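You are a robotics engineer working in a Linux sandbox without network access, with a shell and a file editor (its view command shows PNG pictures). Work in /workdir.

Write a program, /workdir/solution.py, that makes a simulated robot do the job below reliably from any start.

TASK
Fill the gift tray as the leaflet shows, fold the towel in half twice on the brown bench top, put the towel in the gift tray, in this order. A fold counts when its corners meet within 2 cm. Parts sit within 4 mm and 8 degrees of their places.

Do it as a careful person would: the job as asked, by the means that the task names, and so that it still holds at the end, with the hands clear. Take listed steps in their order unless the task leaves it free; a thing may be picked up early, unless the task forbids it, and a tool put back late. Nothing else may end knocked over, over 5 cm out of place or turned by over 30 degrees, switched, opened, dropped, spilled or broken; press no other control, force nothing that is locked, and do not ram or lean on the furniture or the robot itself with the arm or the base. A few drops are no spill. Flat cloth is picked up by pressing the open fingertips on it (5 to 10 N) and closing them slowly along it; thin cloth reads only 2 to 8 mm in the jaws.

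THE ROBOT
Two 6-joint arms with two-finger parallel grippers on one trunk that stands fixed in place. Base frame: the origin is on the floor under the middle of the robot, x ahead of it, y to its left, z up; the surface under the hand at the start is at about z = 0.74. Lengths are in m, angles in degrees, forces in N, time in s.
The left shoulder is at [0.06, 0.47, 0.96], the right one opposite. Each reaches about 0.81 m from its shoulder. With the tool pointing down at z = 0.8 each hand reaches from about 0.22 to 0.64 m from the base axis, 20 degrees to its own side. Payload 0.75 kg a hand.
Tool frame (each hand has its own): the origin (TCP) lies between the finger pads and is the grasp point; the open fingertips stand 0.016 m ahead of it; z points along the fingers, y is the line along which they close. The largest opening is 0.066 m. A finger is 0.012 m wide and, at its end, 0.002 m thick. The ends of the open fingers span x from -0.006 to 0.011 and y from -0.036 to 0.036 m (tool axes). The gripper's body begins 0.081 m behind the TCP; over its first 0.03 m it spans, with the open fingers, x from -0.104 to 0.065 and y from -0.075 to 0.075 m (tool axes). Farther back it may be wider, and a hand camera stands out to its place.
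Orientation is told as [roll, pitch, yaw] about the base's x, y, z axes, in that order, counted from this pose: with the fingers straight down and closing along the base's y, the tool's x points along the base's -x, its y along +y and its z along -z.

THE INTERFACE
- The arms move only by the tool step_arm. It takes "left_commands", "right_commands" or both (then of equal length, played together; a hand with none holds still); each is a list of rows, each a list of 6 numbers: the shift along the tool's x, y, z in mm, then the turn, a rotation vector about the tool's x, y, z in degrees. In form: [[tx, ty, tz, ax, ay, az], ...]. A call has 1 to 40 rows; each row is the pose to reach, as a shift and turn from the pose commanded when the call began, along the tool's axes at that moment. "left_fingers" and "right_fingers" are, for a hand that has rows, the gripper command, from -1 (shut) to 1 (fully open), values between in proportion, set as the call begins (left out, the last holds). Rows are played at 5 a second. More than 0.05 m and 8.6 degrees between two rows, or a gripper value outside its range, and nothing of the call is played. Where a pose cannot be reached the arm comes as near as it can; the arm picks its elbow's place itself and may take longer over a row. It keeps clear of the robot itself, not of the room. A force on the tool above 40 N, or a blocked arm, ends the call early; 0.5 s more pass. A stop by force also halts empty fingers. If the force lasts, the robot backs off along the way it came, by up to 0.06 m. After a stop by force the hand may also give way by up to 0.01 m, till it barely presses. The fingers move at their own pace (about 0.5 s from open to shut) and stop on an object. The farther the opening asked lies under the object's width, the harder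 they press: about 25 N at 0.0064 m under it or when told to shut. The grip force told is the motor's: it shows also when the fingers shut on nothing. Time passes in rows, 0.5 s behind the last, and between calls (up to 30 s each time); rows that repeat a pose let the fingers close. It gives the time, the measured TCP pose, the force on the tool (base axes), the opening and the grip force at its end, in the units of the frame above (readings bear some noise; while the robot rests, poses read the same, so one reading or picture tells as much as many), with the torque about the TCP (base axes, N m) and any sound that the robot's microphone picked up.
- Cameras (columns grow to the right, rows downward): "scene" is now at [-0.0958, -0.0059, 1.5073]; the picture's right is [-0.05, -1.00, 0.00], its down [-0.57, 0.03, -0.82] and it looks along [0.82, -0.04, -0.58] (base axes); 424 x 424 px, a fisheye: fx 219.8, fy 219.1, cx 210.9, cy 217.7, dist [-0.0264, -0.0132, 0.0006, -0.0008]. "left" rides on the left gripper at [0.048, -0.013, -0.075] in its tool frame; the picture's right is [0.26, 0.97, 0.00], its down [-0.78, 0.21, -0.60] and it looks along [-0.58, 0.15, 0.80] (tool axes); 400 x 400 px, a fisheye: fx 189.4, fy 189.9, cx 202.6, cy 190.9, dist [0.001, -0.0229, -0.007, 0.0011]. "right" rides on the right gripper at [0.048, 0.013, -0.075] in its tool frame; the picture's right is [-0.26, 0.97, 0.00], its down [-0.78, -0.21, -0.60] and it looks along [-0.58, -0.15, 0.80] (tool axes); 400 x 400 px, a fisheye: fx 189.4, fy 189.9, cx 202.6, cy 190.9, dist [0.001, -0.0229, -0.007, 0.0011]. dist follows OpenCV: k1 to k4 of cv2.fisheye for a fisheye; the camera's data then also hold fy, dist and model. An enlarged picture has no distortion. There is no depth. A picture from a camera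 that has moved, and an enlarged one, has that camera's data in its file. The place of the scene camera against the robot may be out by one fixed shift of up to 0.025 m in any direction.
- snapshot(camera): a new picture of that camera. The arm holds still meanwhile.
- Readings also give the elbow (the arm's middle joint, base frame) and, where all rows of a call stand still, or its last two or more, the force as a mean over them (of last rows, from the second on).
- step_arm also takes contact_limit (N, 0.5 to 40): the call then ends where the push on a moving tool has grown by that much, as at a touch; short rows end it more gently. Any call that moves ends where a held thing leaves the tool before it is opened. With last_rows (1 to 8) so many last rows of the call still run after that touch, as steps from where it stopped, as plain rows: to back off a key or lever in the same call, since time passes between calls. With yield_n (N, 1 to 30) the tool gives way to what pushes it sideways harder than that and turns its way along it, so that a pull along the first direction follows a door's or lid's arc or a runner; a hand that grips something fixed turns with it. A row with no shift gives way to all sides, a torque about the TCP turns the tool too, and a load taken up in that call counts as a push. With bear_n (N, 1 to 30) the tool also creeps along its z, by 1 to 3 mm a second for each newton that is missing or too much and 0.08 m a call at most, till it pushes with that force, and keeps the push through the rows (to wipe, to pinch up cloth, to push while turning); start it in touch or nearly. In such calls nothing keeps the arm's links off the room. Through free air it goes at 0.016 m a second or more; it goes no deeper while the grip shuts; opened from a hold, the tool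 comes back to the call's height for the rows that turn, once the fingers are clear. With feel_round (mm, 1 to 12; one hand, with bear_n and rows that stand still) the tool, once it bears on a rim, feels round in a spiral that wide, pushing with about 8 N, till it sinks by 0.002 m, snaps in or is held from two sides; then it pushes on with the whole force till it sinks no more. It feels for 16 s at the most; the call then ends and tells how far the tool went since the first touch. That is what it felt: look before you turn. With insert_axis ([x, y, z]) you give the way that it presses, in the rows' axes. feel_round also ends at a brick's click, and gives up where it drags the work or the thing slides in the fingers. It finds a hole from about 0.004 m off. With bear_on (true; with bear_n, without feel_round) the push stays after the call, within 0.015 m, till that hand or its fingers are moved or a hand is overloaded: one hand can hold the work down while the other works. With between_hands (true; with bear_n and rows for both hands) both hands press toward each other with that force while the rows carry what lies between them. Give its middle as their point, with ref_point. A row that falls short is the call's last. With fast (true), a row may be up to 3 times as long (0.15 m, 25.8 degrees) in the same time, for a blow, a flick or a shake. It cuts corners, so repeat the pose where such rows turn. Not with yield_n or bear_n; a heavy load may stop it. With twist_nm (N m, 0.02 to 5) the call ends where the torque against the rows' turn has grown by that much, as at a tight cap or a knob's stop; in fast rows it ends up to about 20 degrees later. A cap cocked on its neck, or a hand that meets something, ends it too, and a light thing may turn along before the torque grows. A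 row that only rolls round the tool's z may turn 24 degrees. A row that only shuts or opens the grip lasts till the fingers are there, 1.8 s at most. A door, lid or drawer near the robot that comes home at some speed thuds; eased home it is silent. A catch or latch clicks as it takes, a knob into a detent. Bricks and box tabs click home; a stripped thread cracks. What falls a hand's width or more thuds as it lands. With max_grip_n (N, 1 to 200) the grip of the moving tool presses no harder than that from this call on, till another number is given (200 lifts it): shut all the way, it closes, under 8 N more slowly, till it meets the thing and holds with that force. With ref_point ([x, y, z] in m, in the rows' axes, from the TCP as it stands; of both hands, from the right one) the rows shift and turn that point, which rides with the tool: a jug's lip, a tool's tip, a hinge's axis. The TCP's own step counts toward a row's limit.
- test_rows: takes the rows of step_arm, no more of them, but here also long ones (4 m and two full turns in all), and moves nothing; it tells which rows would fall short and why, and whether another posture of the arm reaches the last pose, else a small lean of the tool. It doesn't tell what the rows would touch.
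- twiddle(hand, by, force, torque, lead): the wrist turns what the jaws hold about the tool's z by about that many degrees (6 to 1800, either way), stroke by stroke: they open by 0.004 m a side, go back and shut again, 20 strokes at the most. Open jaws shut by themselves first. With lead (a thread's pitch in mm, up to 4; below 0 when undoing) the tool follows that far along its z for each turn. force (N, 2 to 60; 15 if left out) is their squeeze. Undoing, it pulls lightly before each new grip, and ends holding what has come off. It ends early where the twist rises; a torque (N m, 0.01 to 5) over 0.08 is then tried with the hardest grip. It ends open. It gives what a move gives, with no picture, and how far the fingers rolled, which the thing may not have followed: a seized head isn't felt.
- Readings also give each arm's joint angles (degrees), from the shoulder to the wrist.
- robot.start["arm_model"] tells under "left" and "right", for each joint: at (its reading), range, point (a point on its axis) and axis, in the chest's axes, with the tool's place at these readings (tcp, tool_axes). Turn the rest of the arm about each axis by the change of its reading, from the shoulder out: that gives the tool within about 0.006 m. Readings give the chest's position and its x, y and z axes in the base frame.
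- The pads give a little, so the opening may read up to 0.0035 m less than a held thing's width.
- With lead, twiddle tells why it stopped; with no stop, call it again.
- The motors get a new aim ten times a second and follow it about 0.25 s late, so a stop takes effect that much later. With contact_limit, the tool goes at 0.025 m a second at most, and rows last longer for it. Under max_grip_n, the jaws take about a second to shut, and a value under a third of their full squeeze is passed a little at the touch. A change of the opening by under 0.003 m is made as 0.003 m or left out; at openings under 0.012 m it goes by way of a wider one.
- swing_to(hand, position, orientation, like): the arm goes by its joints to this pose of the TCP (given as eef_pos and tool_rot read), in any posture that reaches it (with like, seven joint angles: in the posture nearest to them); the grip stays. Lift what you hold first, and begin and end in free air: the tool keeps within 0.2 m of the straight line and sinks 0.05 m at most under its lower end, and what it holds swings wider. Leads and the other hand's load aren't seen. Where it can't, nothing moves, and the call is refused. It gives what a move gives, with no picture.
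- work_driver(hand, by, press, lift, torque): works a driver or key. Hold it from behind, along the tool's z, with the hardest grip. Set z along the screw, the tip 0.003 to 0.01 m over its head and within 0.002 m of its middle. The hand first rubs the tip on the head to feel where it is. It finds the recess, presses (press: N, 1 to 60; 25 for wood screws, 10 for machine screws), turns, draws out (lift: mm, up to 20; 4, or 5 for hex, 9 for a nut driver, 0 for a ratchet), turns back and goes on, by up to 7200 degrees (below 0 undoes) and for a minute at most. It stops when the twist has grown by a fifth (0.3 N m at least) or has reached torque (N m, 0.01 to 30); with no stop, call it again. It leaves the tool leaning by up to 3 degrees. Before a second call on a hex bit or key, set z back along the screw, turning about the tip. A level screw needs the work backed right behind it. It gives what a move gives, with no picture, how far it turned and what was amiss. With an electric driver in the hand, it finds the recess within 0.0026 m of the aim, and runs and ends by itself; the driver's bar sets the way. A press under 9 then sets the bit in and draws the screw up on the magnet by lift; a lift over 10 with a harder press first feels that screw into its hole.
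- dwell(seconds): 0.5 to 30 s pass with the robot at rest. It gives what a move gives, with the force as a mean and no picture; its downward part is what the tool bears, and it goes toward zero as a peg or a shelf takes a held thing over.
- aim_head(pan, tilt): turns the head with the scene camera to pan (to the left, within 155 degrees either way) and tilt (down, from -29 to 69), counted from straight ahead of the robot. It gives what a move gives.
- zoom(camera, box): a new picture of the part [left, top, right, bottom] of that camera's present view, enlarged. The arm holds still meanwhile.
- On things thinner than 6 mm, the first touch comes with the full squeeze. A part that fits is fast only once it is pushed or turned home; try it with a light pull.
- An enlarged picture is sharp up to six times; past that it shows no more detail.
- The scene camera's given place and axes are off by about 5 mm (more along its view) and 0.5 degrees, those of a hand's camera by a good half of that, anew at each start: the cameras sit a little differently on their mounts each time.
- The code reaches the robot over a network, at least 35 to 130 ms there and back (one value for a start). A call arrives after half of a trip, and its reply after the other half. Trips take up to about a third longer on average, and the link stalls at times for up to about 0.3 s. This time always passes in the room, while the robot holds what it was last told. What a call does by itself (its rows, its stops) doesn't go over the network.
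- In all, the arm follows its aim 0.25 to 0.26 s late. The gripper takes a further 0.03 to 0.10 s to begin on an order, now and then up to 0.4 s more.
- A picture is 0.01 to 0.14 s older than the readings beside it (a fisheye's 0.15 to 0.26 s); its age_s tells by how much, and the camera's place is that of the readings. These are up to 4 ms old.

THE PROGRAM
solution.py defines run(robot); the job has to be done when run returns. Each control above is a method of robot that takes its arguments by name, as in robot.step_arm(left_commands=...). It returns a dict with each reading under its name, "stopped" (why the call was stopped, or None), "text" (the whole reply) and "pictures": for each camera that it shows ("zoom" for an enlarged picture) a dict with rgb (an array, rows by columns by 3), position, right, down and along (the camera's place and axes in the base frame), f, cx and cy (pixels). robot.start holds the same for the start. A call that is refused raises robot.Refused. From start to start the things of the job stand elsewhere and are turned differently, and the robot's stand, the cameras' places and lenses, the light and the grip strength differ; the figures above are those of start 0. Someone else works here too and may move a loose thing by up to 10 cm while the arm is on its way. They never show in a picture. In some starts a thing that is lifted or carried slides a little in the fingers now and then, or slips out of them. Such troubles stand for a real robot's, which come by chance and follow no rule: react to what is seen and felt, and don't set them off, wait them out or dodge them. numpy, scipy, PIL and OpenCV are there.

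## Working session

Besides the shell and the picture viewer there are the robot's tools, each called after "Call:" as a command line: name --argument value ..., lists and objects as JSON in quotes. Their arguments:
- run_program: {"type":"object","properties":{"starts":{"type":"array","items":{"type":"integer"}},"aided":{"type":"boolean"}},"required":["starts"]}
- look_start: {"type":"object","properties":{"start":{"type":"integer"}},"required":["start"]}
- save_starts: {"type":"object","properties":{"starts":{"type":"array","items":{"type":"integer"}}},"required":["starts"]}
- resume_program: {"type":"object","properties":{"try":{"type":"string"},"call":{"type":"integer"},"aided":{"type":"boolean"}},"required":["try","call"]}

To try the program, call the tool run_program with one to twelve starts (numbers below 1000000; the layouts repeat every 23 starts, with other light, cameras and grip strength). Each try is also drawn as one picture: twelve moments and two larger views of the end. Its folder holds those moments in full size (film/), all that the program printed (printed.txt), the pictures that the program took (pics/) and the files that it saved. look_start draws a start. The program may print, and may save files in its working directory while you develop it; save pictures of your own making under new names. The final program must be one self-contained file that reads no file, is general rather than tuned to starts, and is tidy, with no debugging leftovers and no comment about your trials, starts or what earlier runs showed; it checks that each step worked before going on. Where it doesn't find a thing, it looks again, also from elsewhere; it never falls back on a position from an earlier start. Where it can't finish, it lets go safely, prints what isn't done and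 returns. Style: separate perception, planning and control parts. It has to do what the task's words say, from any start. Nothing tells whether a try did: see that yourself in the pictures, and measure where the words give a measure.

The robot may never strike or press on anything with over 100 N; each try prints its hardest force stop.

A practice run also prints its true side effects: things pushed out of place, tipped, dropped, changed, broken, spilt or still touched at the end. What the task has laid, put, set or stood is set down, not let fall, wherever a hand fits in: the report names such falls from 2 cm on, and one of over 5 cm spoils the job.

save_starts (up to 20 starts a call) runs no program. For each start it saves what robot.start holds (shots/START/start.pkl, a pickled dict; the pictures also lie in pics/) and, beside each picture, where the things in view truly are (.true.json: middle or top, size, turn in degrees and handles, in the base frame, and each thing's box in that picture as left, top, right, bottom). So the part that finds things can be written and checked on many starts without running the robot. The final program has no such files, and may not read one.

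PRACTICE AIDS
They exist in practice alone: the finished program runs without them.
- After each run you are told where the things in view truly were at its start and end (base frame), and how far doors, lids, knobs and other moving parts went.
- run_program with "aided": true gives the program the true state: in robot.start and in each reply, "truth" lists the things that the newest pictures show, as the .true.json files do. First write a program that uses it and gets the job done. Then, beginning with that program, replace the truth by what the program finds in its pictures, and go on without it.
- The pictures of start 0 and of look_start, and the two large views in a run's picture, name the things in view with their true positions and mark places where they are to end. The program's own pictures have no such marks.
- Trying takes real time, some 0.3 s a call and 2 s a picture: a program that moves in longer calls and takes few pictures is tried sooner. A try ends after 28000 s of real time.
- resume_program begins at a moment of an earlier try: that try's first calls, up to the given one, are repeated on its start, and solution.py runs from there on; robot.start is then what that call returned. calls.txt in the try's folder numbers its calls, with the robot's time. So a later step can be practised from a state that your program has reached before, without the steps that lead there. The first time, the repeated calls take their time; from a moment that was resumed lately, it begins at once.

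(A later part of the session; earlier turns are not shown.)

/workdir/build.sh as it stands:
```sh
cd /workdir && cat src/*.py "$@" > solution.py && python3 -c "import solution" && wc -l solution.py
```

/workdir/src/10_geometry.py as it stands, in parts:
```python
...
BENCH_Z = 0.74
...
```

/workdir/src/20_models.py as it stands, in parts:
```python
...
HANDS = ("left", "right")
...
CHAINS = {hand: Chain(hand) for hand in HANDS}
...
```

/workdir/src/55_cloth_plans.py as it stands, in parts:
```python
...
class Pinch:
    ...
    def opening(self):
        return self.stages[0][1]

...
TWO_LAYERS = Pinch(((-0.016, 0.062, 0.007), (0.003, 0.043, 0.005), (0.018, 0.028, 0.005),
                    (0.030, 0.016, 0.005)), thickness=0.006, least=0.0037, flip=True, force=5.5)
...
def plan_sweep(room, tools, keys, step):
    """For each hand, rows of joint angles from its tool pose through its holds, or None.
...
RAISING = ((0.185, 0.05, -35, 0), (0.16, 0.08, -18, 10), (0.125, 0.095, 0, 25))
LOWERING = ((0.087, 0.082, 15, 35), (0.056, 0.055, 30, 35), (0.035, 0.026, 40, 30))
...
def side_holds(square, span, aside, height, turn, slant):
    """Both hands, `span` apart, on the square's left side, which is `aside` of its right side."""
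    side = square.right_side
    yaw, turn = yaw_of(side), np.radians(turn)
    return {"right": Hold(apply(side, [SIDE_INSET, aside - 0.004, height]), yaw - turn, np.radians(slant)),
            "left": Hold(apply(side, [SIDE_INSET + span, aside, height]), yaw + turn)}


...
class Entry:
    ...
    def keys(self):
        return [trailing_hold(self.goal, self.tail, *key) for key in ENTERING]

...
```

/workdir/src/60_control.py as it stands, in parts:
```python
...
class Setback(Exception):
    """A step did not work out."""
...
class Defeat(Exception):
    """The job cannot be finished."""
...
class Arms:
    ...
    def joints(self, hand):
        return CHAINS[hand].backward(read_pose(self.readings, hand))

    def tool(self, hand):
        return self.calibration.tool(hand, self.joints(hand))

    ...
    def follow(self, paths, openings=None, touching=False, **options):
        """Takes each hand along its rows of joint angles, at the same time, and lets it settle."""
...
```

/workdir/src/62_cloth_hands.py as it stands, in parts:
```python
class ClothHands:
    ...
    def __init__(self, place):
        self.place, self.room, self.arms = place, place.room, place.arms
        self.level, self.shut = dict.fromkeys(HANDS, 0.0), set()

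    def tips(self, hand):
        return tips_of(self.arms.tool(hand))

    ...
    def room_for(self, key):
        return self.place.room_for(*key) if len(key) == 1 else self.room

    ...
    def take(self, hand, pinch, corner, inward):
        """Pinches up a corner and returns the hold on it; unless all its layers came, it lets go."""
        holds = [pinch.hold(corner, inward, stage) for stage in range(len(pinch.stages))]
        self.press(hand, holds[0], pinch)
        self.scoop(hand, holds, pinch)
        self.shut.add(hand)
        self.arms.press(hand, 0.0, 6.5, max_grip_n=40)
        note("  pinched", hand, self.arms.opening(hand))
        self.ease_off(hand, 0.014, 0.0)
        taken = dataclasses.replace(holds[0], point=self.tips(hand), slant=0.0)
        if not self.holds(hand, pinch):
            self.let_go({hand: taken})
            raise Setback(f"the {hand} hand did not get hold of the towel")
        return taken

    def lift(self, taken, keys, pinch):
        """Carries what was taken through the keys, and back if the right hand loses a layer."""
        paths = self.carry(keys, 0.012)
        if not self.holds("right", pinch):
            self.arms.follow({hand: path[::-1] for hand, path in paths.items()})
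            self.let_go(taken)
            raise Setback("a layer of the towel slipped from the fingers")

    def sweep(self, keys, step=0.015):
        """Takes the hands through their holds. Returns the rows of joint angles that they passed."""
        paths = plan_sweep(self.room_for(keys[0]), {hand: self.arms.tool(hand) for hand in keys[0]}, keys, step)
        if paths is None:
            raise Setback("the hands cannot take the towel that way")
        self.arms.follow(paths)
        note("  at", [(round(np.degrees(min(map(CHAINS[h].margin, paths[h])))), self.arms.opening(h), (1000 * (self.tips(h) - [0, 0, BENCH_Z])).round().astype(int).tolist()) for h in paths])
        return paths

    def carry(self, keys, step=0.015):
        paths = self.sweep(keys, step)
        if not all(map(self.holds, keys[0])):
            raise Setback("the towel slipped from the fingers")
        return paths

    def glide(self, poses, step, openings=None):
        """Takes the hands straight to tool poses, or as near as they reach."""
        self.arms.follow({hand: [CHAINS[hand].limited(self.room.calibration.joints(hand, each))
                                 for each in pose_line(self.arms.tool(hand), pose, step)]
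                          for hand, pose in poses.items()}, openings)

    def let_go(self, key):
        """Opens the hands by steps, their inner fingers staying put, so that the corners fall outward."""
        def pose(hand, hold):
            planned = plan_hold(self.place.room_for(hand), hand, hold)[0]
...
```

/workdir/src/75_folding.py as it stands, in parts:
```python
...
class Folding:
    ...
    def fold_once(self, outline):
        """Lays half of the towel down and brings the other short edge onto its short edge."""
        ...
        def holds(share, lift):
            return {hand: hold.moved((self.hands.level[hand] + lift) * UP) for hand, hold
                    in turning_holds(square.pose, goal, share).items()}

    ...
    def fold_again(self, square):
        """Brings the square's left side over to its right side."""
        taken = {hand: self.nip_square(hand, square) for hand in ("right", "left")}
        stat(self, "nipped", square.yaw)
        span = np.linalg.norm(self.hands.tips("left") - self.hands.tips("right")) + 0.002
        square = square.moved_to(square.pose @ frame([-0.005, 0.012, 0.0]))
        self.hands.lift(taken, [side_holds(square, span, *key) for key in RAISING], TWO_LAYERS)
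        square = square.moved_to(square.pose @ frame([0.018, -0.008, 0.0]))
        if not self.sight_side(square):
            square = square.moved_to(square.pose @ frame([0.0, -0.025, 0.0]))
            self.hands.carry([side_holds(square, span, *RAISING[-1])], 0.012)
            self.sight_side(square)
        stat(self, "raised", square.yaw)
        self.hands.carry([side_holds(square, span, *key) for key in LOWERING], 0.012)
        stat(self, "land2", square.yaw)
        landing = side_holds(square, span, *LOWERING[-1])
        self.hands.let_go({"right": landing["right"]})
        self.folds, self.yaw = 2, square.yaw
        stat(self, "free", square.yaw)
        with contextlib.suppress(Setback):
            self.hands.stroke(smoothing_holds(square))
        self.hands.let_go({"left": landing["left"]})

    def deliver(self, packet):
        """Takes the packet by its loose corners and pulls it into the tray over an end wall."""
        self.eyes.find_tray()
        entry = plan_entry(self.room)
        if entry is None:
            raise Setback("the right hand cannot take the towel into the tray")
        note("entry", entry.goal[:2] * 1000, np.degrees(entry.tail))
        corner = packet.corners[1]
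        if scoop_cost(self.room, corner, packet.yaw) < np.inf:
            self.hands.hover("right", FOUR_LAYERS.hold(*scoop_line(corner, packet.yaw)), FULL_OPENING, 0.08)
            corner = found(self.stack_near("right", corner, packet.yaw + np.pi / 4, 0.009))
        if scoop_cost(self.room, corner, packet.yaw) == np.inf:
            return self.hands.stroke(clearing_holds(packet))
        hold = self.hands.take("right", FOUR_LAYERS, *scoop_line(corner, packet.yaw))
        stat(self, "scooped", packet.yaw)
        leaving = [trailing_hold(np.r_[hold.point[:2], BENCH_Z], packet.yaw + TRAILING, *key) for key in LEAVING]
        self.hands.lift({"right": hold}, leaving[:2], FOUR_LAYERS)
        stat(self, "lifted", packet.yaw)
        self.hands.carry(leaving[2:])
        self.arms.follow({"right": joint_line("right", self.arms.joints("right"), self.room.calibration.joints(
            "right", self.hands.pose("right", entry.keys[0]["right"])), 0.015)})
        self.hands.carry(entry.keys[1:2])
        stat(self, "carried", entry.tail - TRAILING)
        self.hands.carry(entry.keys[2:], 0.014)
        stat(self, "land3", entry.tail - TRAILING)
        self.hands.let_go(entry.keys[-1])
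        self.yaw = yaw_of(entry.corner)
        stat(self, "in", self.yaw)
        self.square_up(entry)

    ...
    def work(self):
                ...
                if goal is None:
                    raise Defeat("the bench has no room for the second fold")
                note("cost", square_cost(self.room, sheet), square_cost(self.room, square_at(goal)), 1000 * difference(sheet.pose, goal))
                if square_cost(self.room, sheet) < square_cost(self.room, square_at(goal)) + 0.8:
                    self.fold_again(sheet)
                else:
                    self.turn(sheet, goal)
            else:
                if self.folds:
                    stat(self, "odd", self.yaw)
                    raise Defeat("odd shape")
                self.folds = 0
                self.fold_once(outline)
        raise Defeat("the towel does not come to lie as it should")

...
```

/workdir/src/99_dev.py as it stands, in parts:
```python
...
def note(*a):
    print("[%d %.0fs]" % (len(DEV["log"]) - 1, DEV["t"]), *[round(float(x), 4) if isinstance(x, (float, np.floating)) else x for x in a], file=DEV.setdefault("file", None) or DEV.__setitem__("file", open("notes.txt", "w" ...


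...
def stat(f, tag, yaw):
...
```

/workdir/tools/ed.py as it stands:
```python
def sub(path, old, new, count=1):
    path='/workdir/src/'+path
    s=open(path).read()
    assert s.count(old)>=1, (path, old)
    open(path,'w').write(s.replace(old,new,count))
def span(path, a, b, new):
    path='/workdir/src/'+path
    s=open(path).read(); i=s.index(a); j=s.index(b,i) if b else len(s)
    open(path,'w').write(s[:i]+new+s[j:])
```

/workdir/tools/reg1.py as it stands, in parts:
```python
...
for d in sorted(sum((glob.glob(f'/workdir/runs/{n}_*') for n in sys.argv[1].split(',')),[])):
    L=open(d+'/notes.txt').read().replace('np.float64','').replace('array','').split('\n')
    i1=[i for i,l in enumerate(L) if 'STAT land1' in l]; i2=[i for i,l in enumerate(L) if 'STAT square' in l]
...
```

```bash
cd /workdir && grep -B4 "a layer of" runs/095_start81/notes.txt | sed 's/np.float64//g; s/array//g' | cut -c1-170; cat > /tmp/e4.py <<'EOF'
exec(open('/workdir/tools/ed.py').read())
sub('62_cloth_hands.py','''        self.level, self.shut = dict.fromkeys(HANDS, 0.0), set()
''','''        self.level, self.shut = dict.fromkeys(HANDS, 0.0), set()
        self.trail = {hand: [] for hand in HANDS}
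''')
sub('62_cloth_hands.py','''        taken = dataclasses.replace(holds[0]''','''        self.trail[hand] = [self.arms.joints(hand)]
        taken = dataclasses.replace(holds[0]''')
span('62_cloth_hands.py','    def lift(','    def glide(','''    def sweep(self, keys, step=0.015):
        """Takes the hands through their holds."""
        paths = plan_sweep(self.room_for(keys[0]), {hand: self.arms.tool(hand) for hand in keys[0]}, keys, step)
        if paths is None:
            raise Setback("the hands cannot take the towel that way")
        self.arms.follow(paths)
        note("  at", [(round(np.degrees(min(map(CHAINS[h].margin, paths[h])))), self.arms.opening(h), (1000 * (self.tips(h) - [0, 0, BENCH_Z])).round().astype(int).tolist()) for h in paths])
        for hand, path in paths.items():
            self.trail[hand] += path

    def carry(self, keys, step=0.015):
        self.sweep(keys, step)
        if not all(map(self.holds, keys[0])):
            raise Setback("the towel slipped from the fingers")

    def carry_stack(self, taken, keys, pinch):
        """Carries layers through the keys; if one is lost, the rest go back to where they were taken."""
        self.sweep(keys, 0.012)
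        if not self.holds("right", pinch) or not all(map(self.holds, taken)):
            self.arms.follow({hand: self.trail[hand][::-1] for hand in taken})
            self.let_go(taken)
            raise Setback("a layer of the towel slipped from the fingers")

''')
sub('75_folding.py','self.hands.lift(taken, [side','self.hands.carry_stack(taken, [side')
sub('75_folding.py','self.hands.carry([side_holds(square, span, *RAISING[-1])], 0.012)','self.hands.carry_stack(taken, [side_holds(square, span, *RAISING[-1])], TWO_LAYERS)')
sub('75_folding.py','self.hands.carry([side_holds(square, span, *key) for key in LOWERING], 0.012)','self.hands.carry_stack(taken, [side_holds(square, span, *key) for key in LOWERING], TWO_LAYERS)')
sub('75_folding.py','self.hands.lift({"right": hold}','self.hands.carry_stack({"right": hold}')
span('75_folding.py','''            else:
                if self.folds:
                    stat(self, "odd"''','''        raise Defeat("the towel does not come''','''            elif self.folds:
                stat(self, "odd", self.yaw)
                raise Setback("the towel does not lie neatly folded")
            else:
                self.fold_once(outline)
''')
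EOF
python3 /tmp/e4.py; sh build.sh; python3 tools/lint.py; cat tools/lint.py | head -40; grep -h "STAT land2\|STAT raised" runs/08[24]*/notes.txt runs/09[25]*/notes.txt | sed 's/.*STAT \(\w*\).*c1 \[[-0-9]*, \([-0-9]*\), \([-0-9]*\)\].*\[0\.\([0-9]*\), 0\.\([0-9]*\)\].*/\5 \1 \2 \3/' | sort | head -24 | tr '\n' ';'
```

```text
[333 666s]   pinched left 0.0051
[336 668s] STAT nipped 66 c2 [536, 8, 3] c1 [30, 227, 11] c3 [0, -14, 8] c4 [15, 214, 24] tips [[220, 225, 16], [23, 217, 9]] [0.0047, 0.004] gaps [20, 14, 229, 229, 244,
[337 675s]   at [(12, 0.0036, [443, 63, 91]), (26, 0.0042, [516, 243, 93])]
[341 690s]   at [(7, 0.0327, [332, 112, 95]), (31, 0.0331, [415, 316, 105])]
[341 690s] Setback: a layer of the towel slipped from the fingers.
3199 solution.py
undefined experiment run
unused globals ['Chain', 'check_folds', 'zlib']
unused methods []
import ast,sys,builtins,symtable,re
src=open('/workdir/solution.py').read(); top=symtable.symtable(src,'s','exec')
defined={s.get_name() for s in top.get_symbols() if s.is_assigned() or s.is_imported() or s.is_namespace()}|set(dir(builtins))
used=set()
def walk(t):
    for s in t.get_symbols():
        if s.is_referenced() and (s.is_global() or t is top):
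            used.add(s.get_name())
            if s.get_name() not in defined: print('undefined',s.get_name(),t.get_name())

    for c in t.get_children(): walk(c)
walk(top)
print('unused globals',sorted(defined-used-set(dir(builtins))))
tree=ast.parse(src); attrs={n.attr for n in ast.walk(tree) if isinstance(n,ast.Attribute)}
print('unused methods',[f'{c.name}.{f.name}' for c in tree.body if isinstance(c,ast.ClassDef) for f in c.body if isinstance(f,ast.FunctionDef) and f.name not in attrs and not f.name.startswith('__')])
0027 land2 163 3;0027 raised 189 3;003 land2 27 32;0037 raised 135 96;0038 land2 24 27;0038 raised 130 94;004 land2 16 28;004 land2 21 33;004 raised 122 97;004 raised 127 96;0041 land2 16 42;0041 land2 8 38;0041 raised 116 102;0042 land2 38 28;0043 land2 13 39;0043 land2 16 43;0043 land2 17 30;0043 land2 20 25;0043 land2 20 27;0043 raised 112 107;0043 raised 118 96;0043 raised 124 97;0043 raised 134 112;0044 land2 15 27;
```

```bash
cd /workdir && cat > /tmp/e5.py <<'EOF'
exec(open('/workdir/tools/ed.py').read())
sub('75_folding.py','self.hands.carry_stack(taken, [side_holds(square, span, *RAISING[-1])], TWO_LAYERS)','self.hands.carry([side_holds(square, span, *RAISING[-1])], 0.012)')
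sub('75_folding.py','self.hands.carry_stack(taken, [side_holds(square, span, *key) for key in LOWERING], TWO_LAYERS)','self.hands.carry([side_holds(square, span, *key) for key in LOWERING], 0.012)')
sub('62_cloth_hands.py','''        self.trail = {hand: [] for hand in HANDS}
''','')
sub('62_cloth_hands.py','''        self.trail[hand] = [self.arms.joints(hand)]
''','')
sub('62_cloth_hands.py','''        for hand, path in paths.items():
            self.trail[hand] += path
''','''        return paths
''')
sub('62_cloth_hands.py','"""Takes the hands through their holds."""','"""Takes the hands through their holds. Returns the rows of joint angles that they passed."""')
sub('62_cloth_hands.py','''        self.sweep(keys, 0.012)
        if not self.holds("right", pinch) or''','''        paths = self.sweep(keys, 0.012)
        if not self.holds("right", pinch) or''')
sub('62_cloth_hands.py','{hand: self.trail[hand][::-1] for hand in taken}','{hand: path[::-1] for hand, path in paths.items()}')
EOF
python3 /tmp/e5.py; sh build.sh; python3 tools/lint.py; sed -n 110,300p src/70_filling.py
```

```text
3196 solution.py
undefined experiment run
unused globals ['Chain', 'check_folds', 'zlib']
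unused methods []
                self.calibration.add(hand, view, fit)
                count += 1
        self.park(hand)
        return count

    def find_things(self, parts):
        """Finds the leaflet and these parts with the scene camera. Returns the parts not found."""
        view = self.eyes.glance("scene")
        self.room.bench_edge, leaflet = spot_bench_edge(view), spot_leaflet(view)
        if leaflet is not None:
            self.room.poses[LEAFLET] = leaflet
        spots = self.eyes.bench_spots(0.004)
        for x, y in ((0.48, -0.06), (0.42, 0.25), (0.40, -0.42), (0.65, 0.0)):
            if parts:
                middle = np.array([x, y, BENCH_Z])
                view = self.eyes.close_up("scene", middle + box_corners([-0.24, -0.23, 0], [0.24, 0.23, 0.08]))
                parts = self.eyes.find_parts(view, parts,
                                             spots[np.abs(spots - middle).max(1) < 0.28])
        return parts


class Filling:
    """Puts the parts in their pockets, in the leaflet's order."""

    DEPTH = TRAY.POCKET_TOP - TRAY.FLOOR

    def __init__(self, place):
        self.place, self.room, self.arms, self.eyes = place, place.room, place.arms, place.eyes
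        self.plan = self.held = None

    @property
    def waiting(self):
        return [part for part in PARTS if part not in self.room.seated]

    def run(self):
        persist(self.work, self.recover, 10)

    def work(self):
        while self.waiting:
            if self.held is None:
                self.choose()
                self.take()
            if self.plan.final:
                self.insert()
                self.room.seat(self.plan.part)
            else:
                self.stand()

    def recover(self):
        """Backs off after a setback and finds out where everything is now."""
        if self.plan:
            hand = self.plan.hand
            self.place.back_off(hand)
            self.follow_slip()
            self.place.travel(hand, self.place.parking(hand, self.load), load=self.load)
        self.eyes.find_tray()
        view = self.eyes.close_up("scene", self.eyes.around(TRAY, 0.06))
        loose = [part for part in self.waiting if self.held is None or part is not self.plan.part]
        for part in self.place.find_things(loose):
            if not self.eyes.is_seated(view, part):
                raise Defeat(f"the {part.name} is not to be found")
            self.room.seat(part)
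        if self.held is not None:
            plan = plan_delivery(self.room, self.plan, self.eyes.free_spots())
            if plan is None:
                raise Setback("there is no place to put down what the hand holds")
            self.plan = plan

    def follow_slip(self):
        """Finds out whether the part is still in the hand, and if it has slid, how far."""
        if self.held is None:
            return
        part, hand = self.plan.part, self.plan.hand
        self.held = slid(part, self.held, self.arms.opening(hand))
        if self.held is not None:
            with contextlib.suppress(Setback):
                self.measure_held(self.eyes.glance(hand), False)
            self.plan = dataclasses.replace(self.plan, grip=inverse(self.held))

    def put_down(self):
        """Stands what the hand still holds at a free spot."""
        if self.held is not None:
            self.plan = dataclasses.replace(self.plan, final=False)
            self.plan = plan_delivery(self.room, self.plan, self.eyes.free_spots()) or self.plan
            self.stand()

    def undone(self):
        return [f"put the {part.name} in its pocket" for part in self.waiting]

    @property
    def load(self):
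        return None if self.held is None else (self.plan.part, self.held)

    def holds(self):
        width = grip_width(self.plan.part, inverse(self.held))
        return abs(self.arms.opening(self.plan.hand) - width) < 0.009

    def choose(self):
        self.plan = plan_next(self.room, self.waiting, self.eyes.free_spots())
        if self.plan is None:
            raise Setback(f"the {self.waiting[0].name} is out of reach")
        note("PLAN", self.plan.part.name, self.plan.hand, self.plan.final, self.plan.cost, np.degrees(np.arccos(-self.plan.grip[2, 2])))
        self.place.park(*(hand for hand in HANDS if hand != self.plan.hand))

    def take(self):
        part, hand, grip = self.plan.part, self.plan.hand, self.plan.grip
        known = self.room.poses[part]
        rise = hover_height(part, known, known @ grip)
        self.place.travel(hand, shifted(known @ grip, rise * UP), open_for(part, grip, TAKING[0]))
        pose = self.eyes.follow_part(self.eyes.glance(hand), part)
        if pose is None:
            raise Setback(f"the {part.name} is not where it was")
        check(part, pose)
        self.arms.sink(hand, pose @ grip, (rise - 0.015, 0.016, 0.006, 0.0))
        if self.arms.miss(hand, pose @ grip) > 0.005:
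            self.arms.sink(hand, pose @ grip, (0.0,))
        if self.arms.miss(hand, pose @ grip) > 0.009:
            raise Setback(f"something is in the way to the {part.name}")
        self.arms.grip({hand: 0.0}, 5)
        tool = self.arms.tool(hand)
        self.held = gripped(part, inverse(pose) @ tool)
        note("width", self.arms.opening(hand), grip_width(part, inverse(self.held)))
        if not self.holds():
            self.held = None
            self.arms.grip({hand: open_for(part, grip, TAKING[0])})
            raise Setback(f"the jaws missed the {part.name}")
        del self.room.poses[part]
        self.arms.line(hand, shifted(tool, rise * UP), 0.015)
        self.measure_held(self.eyes.glance(hand), False)

    def measure_held(self, view, measured=True):
        part, hand = self.plan.part, self.plan.hand
        held = self.eyes.held_pose(view, hand, part, self.held, measured) if self.holds() else None
        if held is None:
            raise Setback(f"the {part.name} is not in the hand as it was")
        self.held = held
        check(part, self.arms.tool(hand) @ held)

    def stand(self):
        part, hand, goal = self.plan.part, self.plan.hand, self.plan.goal
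        self.place.travel(hand, shifted(goal, 0.045 * UP) @ inverse(self.held), load=self.load)
        self.measure_held(self.eyes.glance(hand))
        tool = goal @ inverse(self.held)
        self.arms.sink(hand, tool, (0.028, 0.016, 0.009))
        if self.arms.feel_down(hand, tool, (0.003, -0.002, -0.006, -0.010)) > 0.012:
            raise Setback(f"something is in the way of the {part.name}")
        self.release(goal, TAKING[0] / 2)
        if self.eyes.follow_part(self.eyes.glance(hand), part) is None:
            raise Setback(f"the {part.name} does not stand where it was put")
        check(part, self.room.poses[part])

    def release(self, pose, play):
        """Lets go of the part, which stands at `pose`, and lifts the hand."""
        part, hand, tool = self.plan.part, self.plan.hand, self.arms.tool(self.plan.hand)
        check_seat(part)
        self.arms.grip({hand: min(FULL_OPENING, self.arms.opening(hand) + 2 * play + 0.002)}, 4)
        self.held, self.room.poses[part] = None, pose
        self.arms.line(hand, shifted(tool, hover_height(part, pose, tool) * UP), 0.012)

    def sight_pocket(self, pocket):
        """Looks at the held part and the tray. Returns the pose that the part is to have."""
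        part, hand = self.plan.part, self.plan.hand
        view = self.eyes.glance(hand)
        self.measure_held(view)
        tray = self.eyes.follow_tray(view.without(placed(part, self.arms.tool(hand) @ self.held), 0.02))
        if tray is None:
            raise Setback("the gift tray is not where it was")
        return tray @ pocket

    def insert(self):
        part, hand, seat = self.plan.part, self.plan.hand, self.plan.goal
        pocket = inverse(self.room.poses[TRAY]) @ seat
        self.place.travel(hand, shifted(seat, 0.075 * UP) @ inverse(self.held), load=self.load)
        seat = self.sight_pocket(pocket)
        for _ in range(2):
            self.arms.sink(hand, seat @ inverse(self.held), self.DEPTH + np.array([0.03, 0.017]))
            tool = self.sight_pocket(pocket) @ inverse(self.held)
            self.arms.sink(hand, tool, self.DEPTH + np.array([0.010, 0.007, 0.005]), 0.001)
            check_seat(part)
            if self.arms.feel_down(hand, tool, (0.019, 0.013, 0.004, -0.002, -0.006, -0.010)) < 0.011:
                break
        else:
            self.plan = dataclasses.replace(self.plan, final=False)
            raise Setback(f"the {part.name} meets the rim of its pocket")
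        self.release(self.room.poses[TRAY] @ pocket, RELEASING[0])
        if self.eyes.is_seated(self.eyes.glance(hand), part) is False:
            raise Setback(f"the {part.name} does not sit in its pocket")
        check_seat(part)
```

Call:
run_program --starts '[93,94,96,98,100,103,104,105,106,108,113,114]' --aided true

```text
start 93: the program ran to its end; ended at 956 s after 481 calls; force stops 0; side effects: none; picture: runs/096_start93/film.png
truly, at the start (base frame, m): gift tray middle [0.532, -0.267, 0.76], turned -95.0 degrees; hair mask jar middle [0.364, 0.114, 0.765], turned 147.0 degrees; shampoo bar box middle [0.431, 0.013, 0.775], turned 162.0 degrees; hair oil bottle middle [0.644, 0.155, 0.785], turned 2.0 degrees; hair tie box middle [0.48, 0.089, 0.78], turned -3.0 degrees; hair mist bottle middle [0.636, -0.016, 0.789], turned -88.0 degrees; conditioner bottle middle [0.605, 0.065, 0.799], turned 85.0 degrees; towel middle [0.485, 0.382, 0.758], its own corners [[0.395, 0.468, 0.775], [0.488, 0.402, 0.743], [0.653, 0.298, 0.743], [0.413, 0.232, 0.743]], 36% lying open; brown bench top top [0.655, 0.12, 0.74], turned -90.0 degrees; gift tray top [0.529, -0.3, 0.744], turned -95.0 degrees
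truly, at the end (base frame, m): gift tray middle [0.531, -0.268, 0.76], turned -95.0 degrees; hair mask jar middle [0.418, -0.168, 0.769], turned 22.0 degrees; shampoo bar box middle [0.473, -0.175, 0.779], turned 85.0 degrees; hair oil bottle middle [0.522, -0.177, 0.789], turned -63.0 degrees; hair tie box middle [0.568, -0.183, 0.784], turned -95.0 degrees; hair mist bottle middle [0.614, -0.186, 0.793], turned 178.0 degrees; conditioner bottle middle [0.665, -0.191, 0.803], turned 35.0 degrees; towel middle [0.545, -0.296, 0.755], its own corners [[0.659, -0.248, 0.775], [0.66, -0.235, 0.747], [0.66, -0.227, 0.753], [0.659, -0.226, 0.759]], 27% lying open; brown bench top top [0.655, 0.12, 0.74], turned -90.0 degrees; gift tray top [0.528, -0.3, 0.744], turned -95.0 degrees; wide lock lid middle [0.5, -0.795, 0.757], turned -99.0 degrees; sun fluid box middle [0.585, -0.72, 0.789], turned -75.0 degrees
The gift tray is filled, with the folded towel in it.

start 94: the program ran to its end; ended at 769 s after 388 calls; force stops 0; side effects: none; picture: runs/096_start94/film.png
truly, at the start (base frame, m): gift tray middle [0.449, -0.286, 0.76], turned 91.0 degrees; hair mask jar middle [0.4, -0.053, 0.765], turned 105.0 degrees; shampoo bar box middle [0.33, -0.08, 0.775], turned -94.0 degrees; hair oil bottle middle [0.508, -0.047, 0.785], turned -54.0 degrees; hair tie box middle [0.509, 0.024, 0.78], turned 73.0 degrees; hair mist bottle middle [0.579, -0.033, 0.789], turned -60.0 degrees; conditioner bottle middle [0.283, 0.023, 0.799], turned -172.0 degrees; towel middle [0.404, 0.303, 0.757], its own corners [[0.321, 0.422, 0.743], [0.415, 0.323, 0.743], [0.549, 0.191, 0.743], [0.3, 0.17, 0.743]], 36% lying open; brown bench top top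 [0.605, 0.02, 0.74], turned -90.0 degrees; gift tray top [0.449, -0.253, 0.744], turned 91.0 degrees
truly, at the end (base frame, m): gift tray middle [0.447, -0.286, 0.76], turned 90.0 degrees; hair mask jar middle [0.571, -0.373, 0.769], turned 90.0 degrees; shampoo bar box middle [0.514, -0.374, 0.779], turned -89.0 degrees; hair oil bottle middle [0.466, -0.373, 0.789], turned -101.0 degrees; hair tie box middle [0.418, -0.374, 0.784], turned 91.0 degrees; hair mist bottle middle [0.373, -0.375, 0.793], turned -133.0 degrees; conditioner bottle middle [0.32, -0.375, 0.803], turned 143.0 degrees; towel middle [0.456, -0.24, 0.756], its own corners [[0.566, -0.176, 0.781], [0.568, -0.179, 0.747], [0.565, -0.167, 0.748], [0.567, -0.172, 0.768]], 26% lying open; brown bench top top [0.605, 0.02, 0.74], turned -90.0 degrees; gift tray top [0.447, -0.253, 0.744], turned 90.0 degrees; sun fluid box middle [0.535, -0.82, 0.789], turned -75.0 degrees; wide lock lid middle [0.45, -0.895, 0.757], turned -99.0 degrees
Setback: the hair tie box is not where it was.
Setback: the hair tie box is not where it was.
The gift tray is filled, with the folded towel in it.

start 96: the program ran to its end; ended at 801 s after 418 calls; force stops 0; side effects: none; picture: runs/096_start96/film.png
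truly, at the start (base frame, m): gift tray middle [0.478, -0.363, 0.76], turned -142.0 degrees; hair mask jar middle [0.312, -0.037, 0.765], turned 173.0 degrees; shampoo bar box middle [0.582, -0.044, 0.775], turned -75.0 degrees; hair oil bottle middle [0.498, -0.001, 0.785], turned -76.0 degrees; hair tie box middle [0.437, 0.035, 0.78], turned 178.0 degrees; hair mist bottle middle [0.56, -0.122, 0.789], turned -100.0 degrees; conditioner bottle middle [0.487, -0.079, 0.799], turned -165.0 degrees; towel middle [0.41, 0.303, 0.757], its own corners [[0.314, 0.411, 0.743], [0.417, 0.325, 0.743], [0.562, 0.206, 0.743], [0.318, 0.168, 0.743]], 37% lying open; brown bench top top [0.605, 0.02, 0.74], turned -90.0 degrees; gift tray top [0.452, -0.384, 0.744], turned -142.0 degrees
truly, at the end (base frame, m): gift tray middle [0.475, -0.364, 0.76], turned -142.0 degrees; hair mask jar middle [0.469, -0.213, 0.769], turned 121.0 degrees; shampoo bar box middle [0.503, -0.257, 0.779], turned -142.0 degrees; hair oil bottle middle [0.533, -0.296, 0.789], turned -113.0 degrees; hair tie box middle [0.562, -0.333, 0.784], turned -139.0 degrees; hair mist bottle middle [0.59, -0.368, 0.793], turned -168.0 degrees; conditioner bottle middle [0.623, -0.409, 0.803], turned 128.0 degrees; towel middle [0.46, -0.385, 0.756], its own corners [[0.58, -0.422, 0.772], [0.581, -0.429, 0.747], [0.588, -0.423, 0.75], [0.585, -0.419, 0.765]], 27% lying open; brown bench top top [0.605, 0.02, 0.74], turned -90.0 degrees; gift tray top [0.449, -0.384, 0.744], turned -142.0 degrees; sun fluid box middle [0.535, -0.82, 0.789], turned -75.0 degrees; wide lock lid middle [0.45, -0.895, 0.757], turned -99.0 degrees
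The gift tray is filled, with the folded towel in it.

start 98: the program ran to its end; ended at 726 s after 365 calls; force stops 0; side effects: none; picture: runs/096_start98/film.png
truly, at the start (base frame, m): gift tray middle [0.453, -0.351, 0.76], turned 79.0 degrees; hair mask jar middle [0.401, 0.001, 0.765], turned 70.0 degrees; shampoo bar box middle [0.292, -0.13, 0.775], turned -47.0 degrees; hair oil bottle middle [0.462, -0.153, 0.785], turned -167.0 degrees; hair tie box middle [0.515, -0.036, 0.78], turned -120.0 degrees; hair mist bottle middle [0.6, -0.008, 0.789], turned -84.0 degrees; conditioner bottle middle [0.616, -0.088, 0.799], turned 164.0 degrees; towel middle [0.375, 0.266, 0.759], its own corners [[0.261, 0.33, 0.767], [0.369, 0.286, 0.743], [0.527, 0.227, 0.743], [0.339, 0.105, 0.743]], 34% lying open; brown bench top top [0.605, 0.02, 0.74], turned -90.0 degrees; gift tray top [0.46, -0.319, 0.744], turned 79.0 degrees; gift set leaflet middle [0.818, -0.295, 0.873], turned -93.0 degrees
truly, at the end (base frame, m): gift tray middle [0.453, -0.351, 0.76], turned 79.0 degrees; hair mask jar middle [0.556, -0.463, 0.769], turned 29.0 degrees; shampoo bar box middle [0.5, -0.451, 0.779], turned -102.0 degrees; hair oil bottle middle [0.453, -0.441, 0.789], turned 136.0 degrees; hair tie box middle [0.407, -0.432, 0.784], turned -99.0 degrees; hair mist bottle middle [0.363, -0.422, 0.793], turned -177.0 degrees; conditioner bottle middle [0.311, -0.413, 0.803], turned 61.0 degrees; towel middle [0.472, -0.317, 0.756], its own corners [[0.587, -0.264, 0.772], [0.592, -0.271, 0.747], [0.587, -0.258, 0.747], [0.591, -0.263, 0.766]], 27% lying open; brown bench top top [0.605, 0.02, 0.74], turned -90.0 degrees; gift tray top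 [0.46, -0.319, 0.744], turned 79.0 degrees; sun fluid box middle [0.535, -0.82, 0.789], turned -75.0 degrees; wide lock lid middle [0.45, -0.895, 0.757], turned -99.0 degrees
The gift tray is filled, with the folded towel in it.

start 100: the program ran to its end; ended at 737 s after 372 calls; force stops 0; side effects: none; picture: runs/096_start100/film.png
truly, at the start (base frame, m): gift tray middle [0.475, -0.491, 0.76], turned -64.0 degrees; hair mask jar middle [0.444, -0.115, 0.765], turned -96.0 degrees; shampoo bar box middle [0.404, -0.274, 0.775], turned 165.0 degrees; hair oil bottle middle [0.275, -0.068, 0.785], turned 37.0 degrees; hair tie box middle [0.333, -0.139, 0.78], turned 71.0 degrees; hair mist bottle middle [0.523, -0.187, 0.789], turned -119.0 degrees; conditioner bottle middle [0.594, -0.158, 0.799], turned -87.0 degrees; towel middle [0.477, 0.162, 0.757], its own corners [[0.38, 0.271, 0.743], [0.486, 0.183, 0.743], [0.594, 0.053, 0.743], [0.385, 0.018, 0.743]], 37% lying open; brown bench top top [0.605, -0.08, 0.74], turned -90.0 degrees; gift tray top [0.489, -0.52, 0.744], turned -64.0 degrees
truly, at the end (base frame, m): gift tray middle [0.472, -0.49, 0.76], turned -65.0 degrees; hair mask jar middle [0.324, -0.463, 0.769], turned -156.0 degrees; shampoo bar box middle [0.376, -0.438, 0.779], turned 115.0 degrees; hair oil bottle middle [0.419, -0.419, 0.789], turned 2.0 degrees; hair tie box middle [0.46, -0.398, 0.784], turned -65.0 degrees; hair mist bottle middle [0.502, -0.38, 0.793], turned -124.0 degrees; conditioner bottle middle [0.548, -0.357, 0.803], turned -107.0 degrees; towel middle [0.476, -0.528, 0.756], its own corners [[0.426, -0.635, 0.775], [0.403, -0.647, 0.747], [0.401, -0.649, 0.752], [0.43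, -0.642, 0.762]], 28% lying open; brown bench top top [0.605, -0.08, 0.74], turned -90.0 degrees; gift tray top [0.486, -0.52, 0.744], turned -65.0 degrees
Setback: the hair mask jar is not where it was.
The gift tray is filled, with the folded towel in it.

start 103: the program ran to its end; ended at 938 s after 464 calls; force stops 0; side effects: none; picture: runs/096_start103/film.png
truly, at the start (base frame, m): gift tray middle [0.489, -0.276, 0.76], turned -159.0 degrees; hair mask jar middle [0.309, -0.003, 0.765], turned -157.0 degrees; shampoo bar box middle [0.361, 0.098, 0.775], turned 6.0 degrees; hair oil bottle middle [0.692, 0.11, 0.785], turned -28.0 degrees; hair tie box middle [0.559, 0.016, 0.78], turned 94.0 degrees; hair mist bottle middle [0.582, 0.088, 0.789], turned -115.0 degrees; conditioner bottle middle [0.481, -0.038, 0.799], turned 172.0 degrees; towel middle [0.417, 0.367, 0.758], its own corners [[0.304, 0.456, 0.743], [0.422, 0.387, 0.743], [0.578, 0.286, 0.743], [0.34, 0.218, 0.743]], 37% lying open; brown bench top top [0.605, 0.12, 0.74], turned -90.0 degrees; gift tray top [0.458, -0.288, 0.744], turned -159.0 degrees
truly, at the end (base frame, m): gift tray middle [0.489, -0.275, 0.76], turned -159.0 degrees; hair mask jar middle [0.528, -0.129, 0.769], turned 149.0 degrees; shampoo bar box middle [0.548, -0.181, 0.779], turned 21.0 degrees; hair oil bottle middle [0.565, -0.226, 0.789], turned -66.0 degrees; hair tie box middle [0.581, -0.27, 0.784], turned 21.0 degrees; hair mist bottle middle [0.598, -0.313, 0.793], turned 147.0 degrees; conditioner bottle middle [0.617, -0.361, 0.803], turned 89.0 degrees; towel middle [0.472, -0.294, 0.756], its own corners [[0.576, -0.368, 0.768], [0.575, -0.372, 0.747],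 [0.582, -0.37, 0.749], [0.579, -0.363, 0.764]], 27% lying open; brown bench top top [0.605, 0.12, 0.74], turned -90.0 degrees; gift tray top [0.458, -0.287, 0.744], turned -159.0 degrees; sun fluid box middle [0.535, -0.72, 0.789], turned -75.0 degrees; wide lock lid middle [0.45, -0.795, 0.757], turned -99.0 degrees; tall security case middle [0.555, -0.81, 0.783], turned -78.0 degrees
The gift tray is filled, with the folded towel in it.

start 104: the program ran to its end; ended at 798 s after 401 calls; force stops 0; side effects: none; picture: runs/096_start104/film.png
truly, at the start (base frame, m): gift tray middle [0.428, -0.246, 0.76], turned -90.0 degrees; hair mask jar middle [0.351, -0.063, 0.765], turned -108.0 degrees; shampoo bar box middle [0.395, 0.144, 0.775], turned -47.0 degrees; hair oil bottle middle [0.491, 0.089, 0.785], turned -55.0 degrees; hair tie box middle [0.318, 0.083, 0.78], turned -28.0 degrees; hair mist bottle middle [0.451, -0.005, 0.789], turned -66.0 degrees; conditioner bottle middle [0.552, 0.052, 0.799], turned -78.0 degrees; towel middle [0.336, 0.352, 0.758], its own corners [[0.257, 0.47, 0.743], [0.342, 0.371, 0.743], [0.459, 0.218, 0.743], [0.216, 0.231, 0.743]], 37% lying open; brown bench top top [0.555, 0.12, 0.74], turned -90.0 degrees; gift tray top [0.428, -0.279, 0.744], turned -90.0 degrees; gift set leaflet middle [0.731, -0.245, 0.873], turned -95.0 degrees
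truly, at the end (base frame, m): gift tray middle [0.428, -0.247, 0.76], turned -90.0 degrees; hair mask jar middle [0.306, -0.159, 0.769], turned -108.0 degrees; shampoo bar box middle [0.361, -0.159, 0.779], turned -90.0 degrees; hair oil bottle middle [0.41, -0.158, 0.789], turned -99.0 degrees; hair tie box middle [0.457, -0.159, 0.784], turned -90.0 degrees; hair mist bottle middle [0.503, -0.158, 0.793], turned -94.0 degrees; conditioner bottle middle [0.554, -0.159, 0.803], turned -121.0 degrees; towel middle [0.445, -0.28, 0.756], its own corners [[0.542, -0.207, 0.768], [0.549, -0.206, 0.747], [0.549, -0.195, 0.75], [0.554, -0.195, 0.761]], 27% lying open; brown bench top top [0.555, 0.12, 0.74], turned -90.0 degrees; gift tray top [0.427, -0.28, 0.744], turned -90.0 degrees; sun fluid box middle [0.485, -0.72, 0.789], turned -75.0 degrees; wide lock lid middle [0.4, -0.795, 0.757], turned -99.0 degrees; tall security case middle [0.505, -0.81, 0.783], turned -78.0 degrees
The gift tray is filled, with the folded towel in it.

start 105: the program ran to its end; ended at 834 s after 425 calls; force stops 0; side effects: none; picture: runs/096_start105/film.png
truly, at the start (base frame, m): gift tray middle [0.556, -0.271, 0.76], turned -116.0 degrees; hair mask jar middle [0.316, 0.121, 0.765], turned -97.0 degrees; shampoo bar box middle [0.485, 0.02, 0.775], turned 104.0 degrees; hair oil bottle middle [0.356, 0.015, 0.785], turned 72.0 degrees; hair tie box middle [0.312, -0.162, 0.78], turned 166.0 degrees; hair mist bottle middle [0.585, 0.054, 0.789], turned -65.0 degrees; conditioner bottle middle [0.658, 0.116, 0.799], turned -68.0 degrees; towel middle [0.538, 0.317, 0.759], its own corners [[0.465, 0.442, 0.743], [0.545, 0.336, 0.743], [0.659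, 0.185, 0.743], [0.413, 0.217, 0.743]], 34% lying open; brown bench top top [0.655, 0.07, 0.74], turned -90.0 degrees; gift tray top [0.541, -0.3, 0.744], turned -116.0 degrees
truly, at the end (base frame, m): gift tray middle [0.556, -0.27, 0.76], turned -116.0 degrees; hair mask jar middle [0.486, -0.137, 0.769], turned -123.0 degrees; shampoo bar box middle [0.536, -0.162, 0.779], turned 64.0 degrees; hair oil bottle middle [0.579, -0.182, 0.789], turned 0.0 degrees; hair tie box middle [0.621, -0.204, 0.784], turned -116.0 degrees; hair mist bottle middle [0.663, -0.224, 0.793], turned -87.0 degrees; conditioner bottle middle [0.709, -0.247, 0.803], turned 161.0 degrees; towel middle [0.567, -0.305, 0.756], its own corners [[0.694, -0.297, 0.767], [0.693, -0.29, 0.747], [0.703, -0.284, 0.75], [0.7, -0.282, 0.756]], 28% lying open; brown bench top top [0.655, 0.07, 0.74], turned -90.0 degrees; gift tray top [0.541, -0.3, 0.744], turned -116.0 degrees; sun fluid box middle [0.585, -0.77, 0.789], turned -75.0 degrees; wide lock lid middle [0.5, -0.845, 0.757], turned -99.0 degrees
The gift tray is filled, with the folded towel in it.

start 106: the program ran to its end; ended at 755 s after 383 calls; force stops 0; side effects: none; picture: runs/096_start106/film.png
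truly, at the start (base frame, m): gift tray middle [0.463, -0.398, 0.76], turned 24.0 degrees; hair mask jar middle [0.307, 0.005, 0.765], turned 178.0 degrees; shampoo bar box middle [0.531, -0.09, 0.775], turned 143.0 degrees; hair oil bottle middle [0.371, -0.071, 0.785], turned 84.0 degrees; hair tie box middle [0.295, -0.141, 0.78], turned 119.0 degrees; hair mist bottle middle [0.603, -0.102, 0.789], turned -75.0 degrees; conditioner bottle middle [0.412, -0.147, 0.799], turned -168.0 degrees; towel middle [0.396, 0.221, 0.757], its own corners [[0.3, 0.32, 0.765], [0.404, 0.242, 0.743], [0.547, 0.107, 0.743], [0.299, 0.088, 0.743]], 36% lying open; brown bench top top [0.605, -0.03, 0.74], turned -90.0 degrees; gift tray top [0.493, -0.384, 0.744], turned 24.0 degrees
truly, at the end (base frame, m): gift tray middle [0.463, -0.397, 0.76], turned 24.0 degrees; hair mask jar middle [0.434, -0.545, 0.769], turned -172.0 degrees; shampoo bar box middle [0.41, -0.493, 0.779], turned 24.0 degrees; hair oil bottle middle [0.39, -0.45, 0.789], turned -42.0 degrees; hair tie box middle [0.371, -0.406, 0.784], turned 24.0 degrees; hair mist bottle middle [0.352, -0.365, 0.793], turned -140.0 degrees; conditioner bottle middle [0.332, -0.318, 0.803], turned -122.0 degrees; towel middle [0.506, -0.391, 0.756], its own corners [[0.613, -0.46, 0.77], [0.613, -0.465, 0.747], [0.621, -0.459, 0.748], [0.619, -0.456, 0.756]], 28% lying open; brown bench top top [0.605, -0.03, 0.74], turned -90.0 degrees; gift tray top [0.493, -0.384, 0.744], turned 24.0 degrees
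Setback: the arm stopped in row 7 (right hand): the held thing left the tool; the commanded pose is now the measured one.
The gift tray is filled, with the folded towel in it.

start 108: the program ran to its end; ended at 814 s after 416 calls; force stops 0; side effects: none; picture: runs/096_start108/film.png
truly, at the start (base frame, m): gift tray middle [0.48, -0.325, 0.76], turned -73.0 degrees; hair mask jar middle [0.41, 0.019, 0.765], turned -107.0 degrees; shampoo bar box middle [0.578, -0.01, 0.775], turned -3.0 degrees; hair oil bottle middle [0.384, -0.063, 0.785], turned 105.0 degrees; hair tie box middle [0.329, -0.043, 0.78], turned 116.0 degrees; hair mist bottle middle [0.617, -0.078, 0.789], turned -120.0 degrees; conditioner bottle middle [0.457, -0.075, 0.799], turned 110.0 degrees; towel middle [0.479, 0.275, 0.758], its own corners [[0.35, 0.345, 0.743], [0.478, 0.296, 0.743], [0.623, 0.212, 0.743], [0.414, 0.121, 0.743]], 36% lying open; brown bench top top [0.605, 0.02, 0.74], turned -90.0 degrees; gift tray top [0.49, -0.356, 0.744], turned -73.0 degrees
truly, at the end (base frame, m): gift tray middle [0.478, -0.326, 0.76], turned -73.0 degrees; hair mask jar middle [0.336, -0.278, 0.769], turned -165.0 degrees; shampoo bar box middle [0.389, -0.261, 0.779], turned 107.0 degrees; hair oil bottle middle [0.436, -0.246, 0.789], turned 106.0 degrees; hair tie box middle [0.481, -0.233, 0.784], turned 106.0 degrees; hair mist bottle middle [0.524, -0.219, 0.793], turned -149.0 degrees; conditioner bottle middle [0.574, -0.204, 0.803], turned 92.0 degrees; towel middle [0.48, -0.368, 0.755], its own corners [[0.398, -0.462, 0.772], [0.393, -0.468, 0.747], [0.397, -0.47, 0.751], [0.402, -0.473, 0.763]], 27% lying open; brown bench top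 top [0.605, 0.02, 0.74], turned -90.0 degrees; gift tray top [0.488, -0.357, 0.744], turned -73.0 degrees; sun fluid box middle [0.535, -0.82, 0.789], turned -75.0 degrees; wide lock lid middle [0.45, -0.895, 0.757], turned -99.0 degrees
Setback: the arm stopped in row 6 (right hand): the held thing left the tool; the commanded pose is now the measured one.
Setback: the arm stopped in row 26 (right hand): the held thing left the tool; the commanded pose is now the measured one.
The gift tray is filled, with the folded towel in it.

start 113: the program ran to its end; ended at 933 s after 462 calls; force stops 0; side effects: none; picture: runs/096_start113/film.png
truly, at the start (base frame, m): gift tray middle [0.441, -0.224, 0.76], turned 79.0 degrees; hair mask jar middle [0.492, 0.061, 0.765], turned -29.0 degrees; shampoo bar box middle [0.611, 0.081, 0.775], turned 19.0 degrees; hair oil bottle middle [0.348, -0.002, 0.785], turned 137.0 degrees; hair tie box middle [0.298, 0.061, 0.78], turned 58.0 degrees; hair mist bottle middle [0.596, 0.015, 0.789], turned -58.0 degrees; conditioner bottle middle [0.455, -0.026, 0.799], turned -86.0 degrees; towel middle [0.413, 0.395, 0.757], its own corners [[0.353, 0.523, 0.743], [0.425, 0.412, 0.743], [0.507, 0.255, 0.743], [0.285, 0.289, 0.743]], 36% lying open; brown bench top top [0.605, 0.12, 0.74], turned -90.0 degrees; gift tray top [0.447, -0.192, 0.744], turned 79.0 degrees
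truly, at the end (base frame, m): gift tray middle [0.438, -0.224, 0.76], turned 79.0 degrees; hair mask jar middle [0.542, -0.335, 0.769], turned 50.0 degrees; shampoo bar box middle [0.486, -0.323, 0.779], turned -101.0 degrees; hair oil bottle middle [0.439, -0.314, 0.789], turned 81.0 degrees; hair tie box middle [0.392, -0.305, 0.784], turned 79.0 degrees; hair mist bottle middle [0.348, -0.296, 0.793], turned 170.0 degrees; conditioner bottle middle [0.297, -0.286, 0.803], turned -112.0 degrees; towel middle [0.46, -0.183, 0.756], its own corners [[0.58, -0.137, 0.776], [0.582, -0.14, 0.747], [0.58, -0.132, 0.747], [0.581, -0.132, 0.766]], 27% lying open; brown bench top top [0.605, 0.12, 0.74], turned -90.0 degrees; gift tray top [0.445, -0.192, 0.744], turned 79.0 degrees; sun fluid box middle [0.535, -0.72, 0.789], turned -75.0 degrees; wide lock lid middle [0.45, -0.795, 0.757], turned -99.0 degrees; tall security case middle [0.555, -0.81, 0.783], turned -78.0 degrees
The gift tray is filled, with the folded towel in it.

start 114: the program ran to its end; ended at 845 s after 424 calls; force stops 0; side effects: none; picture: runs/096_start114/film.png
truly, at the start (base frame, m): gift tray middle [0.471, -0.349, 0.76], turned -103.0 degrees; hair mask jar middle [0.31, -0.019, 0.765], turned -104.0 degrees; shampoo bar box middle [0.379, -0.129, 0.775], turned -69.0 degrees; hair oil bottle middle [0.526, 0.0, 0.785], turned 9.0 degrees; hair tie box middle [0.539, -0.081, 0.78], turned 126.0 degrees; hair mist bottle middle [0.478, -0.066, 0.789], turned -104.0 degrees; conditioner bottle middle [0.598, 0.023, 0.799], turned 34.0 degrees; towel middle [0.367, 0.244, 0.758], its own corners [[0.248, 0.324, 0.743], [0.369, 0.264, 0.743], [0.53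, 0.169, 0.743], [0.297, 0.093, 0.743]], 36% lying open; brown bench top top [0.605, 0.02, 0.74], turned -90.0 degrees; gift tray top [0.464, -0.381, 0.744], turned -103.0 degrees
truly, at the end (base frame, m): gift tray middle [0.471, -0.349, 0.76], turned -103.0 degrees; hair mask jar middle [0.372, -0.236, 0.769], turned -117.0 degrees; shampoo bar box middle [0.426, -0.249, 0.779], turned -103.0 degrees; hair oil bottle middle [0.474, -0.258, 0.789], turned -48.0 degrees; hair tie box middle [0.519, -0.27, 0.784], turned -103.0 degrees; hair mist bottle middle [0.565, -0.28, 0.793], turned -147.0 degrees; conditioner bottle middle [0.614, -0.291, 0.803], turned -53.0 degrees; towel middle [0.478, -0.381, 0.756], its own corners [[0.596, -0.33, 0.766], [0.599, -0.339, 0.747], [0.599, -0.325, 0.747], [0.6, -0.325, 0.755]], 27% lying open; brown bench top top [0.605, 0.02, 0.74], turned -90.0 degrees; gift tray top [0.464, -0.381, 0.744], turned -103.0 degrees; sun fluid box middle [0.535, -0.82, 0.789], turned -75.0 degrees; wide lock lid middle [0.45, -0.895, 0.757], turned -99.0 degrees
The gift tray is filled, with the folded towel in it.
```

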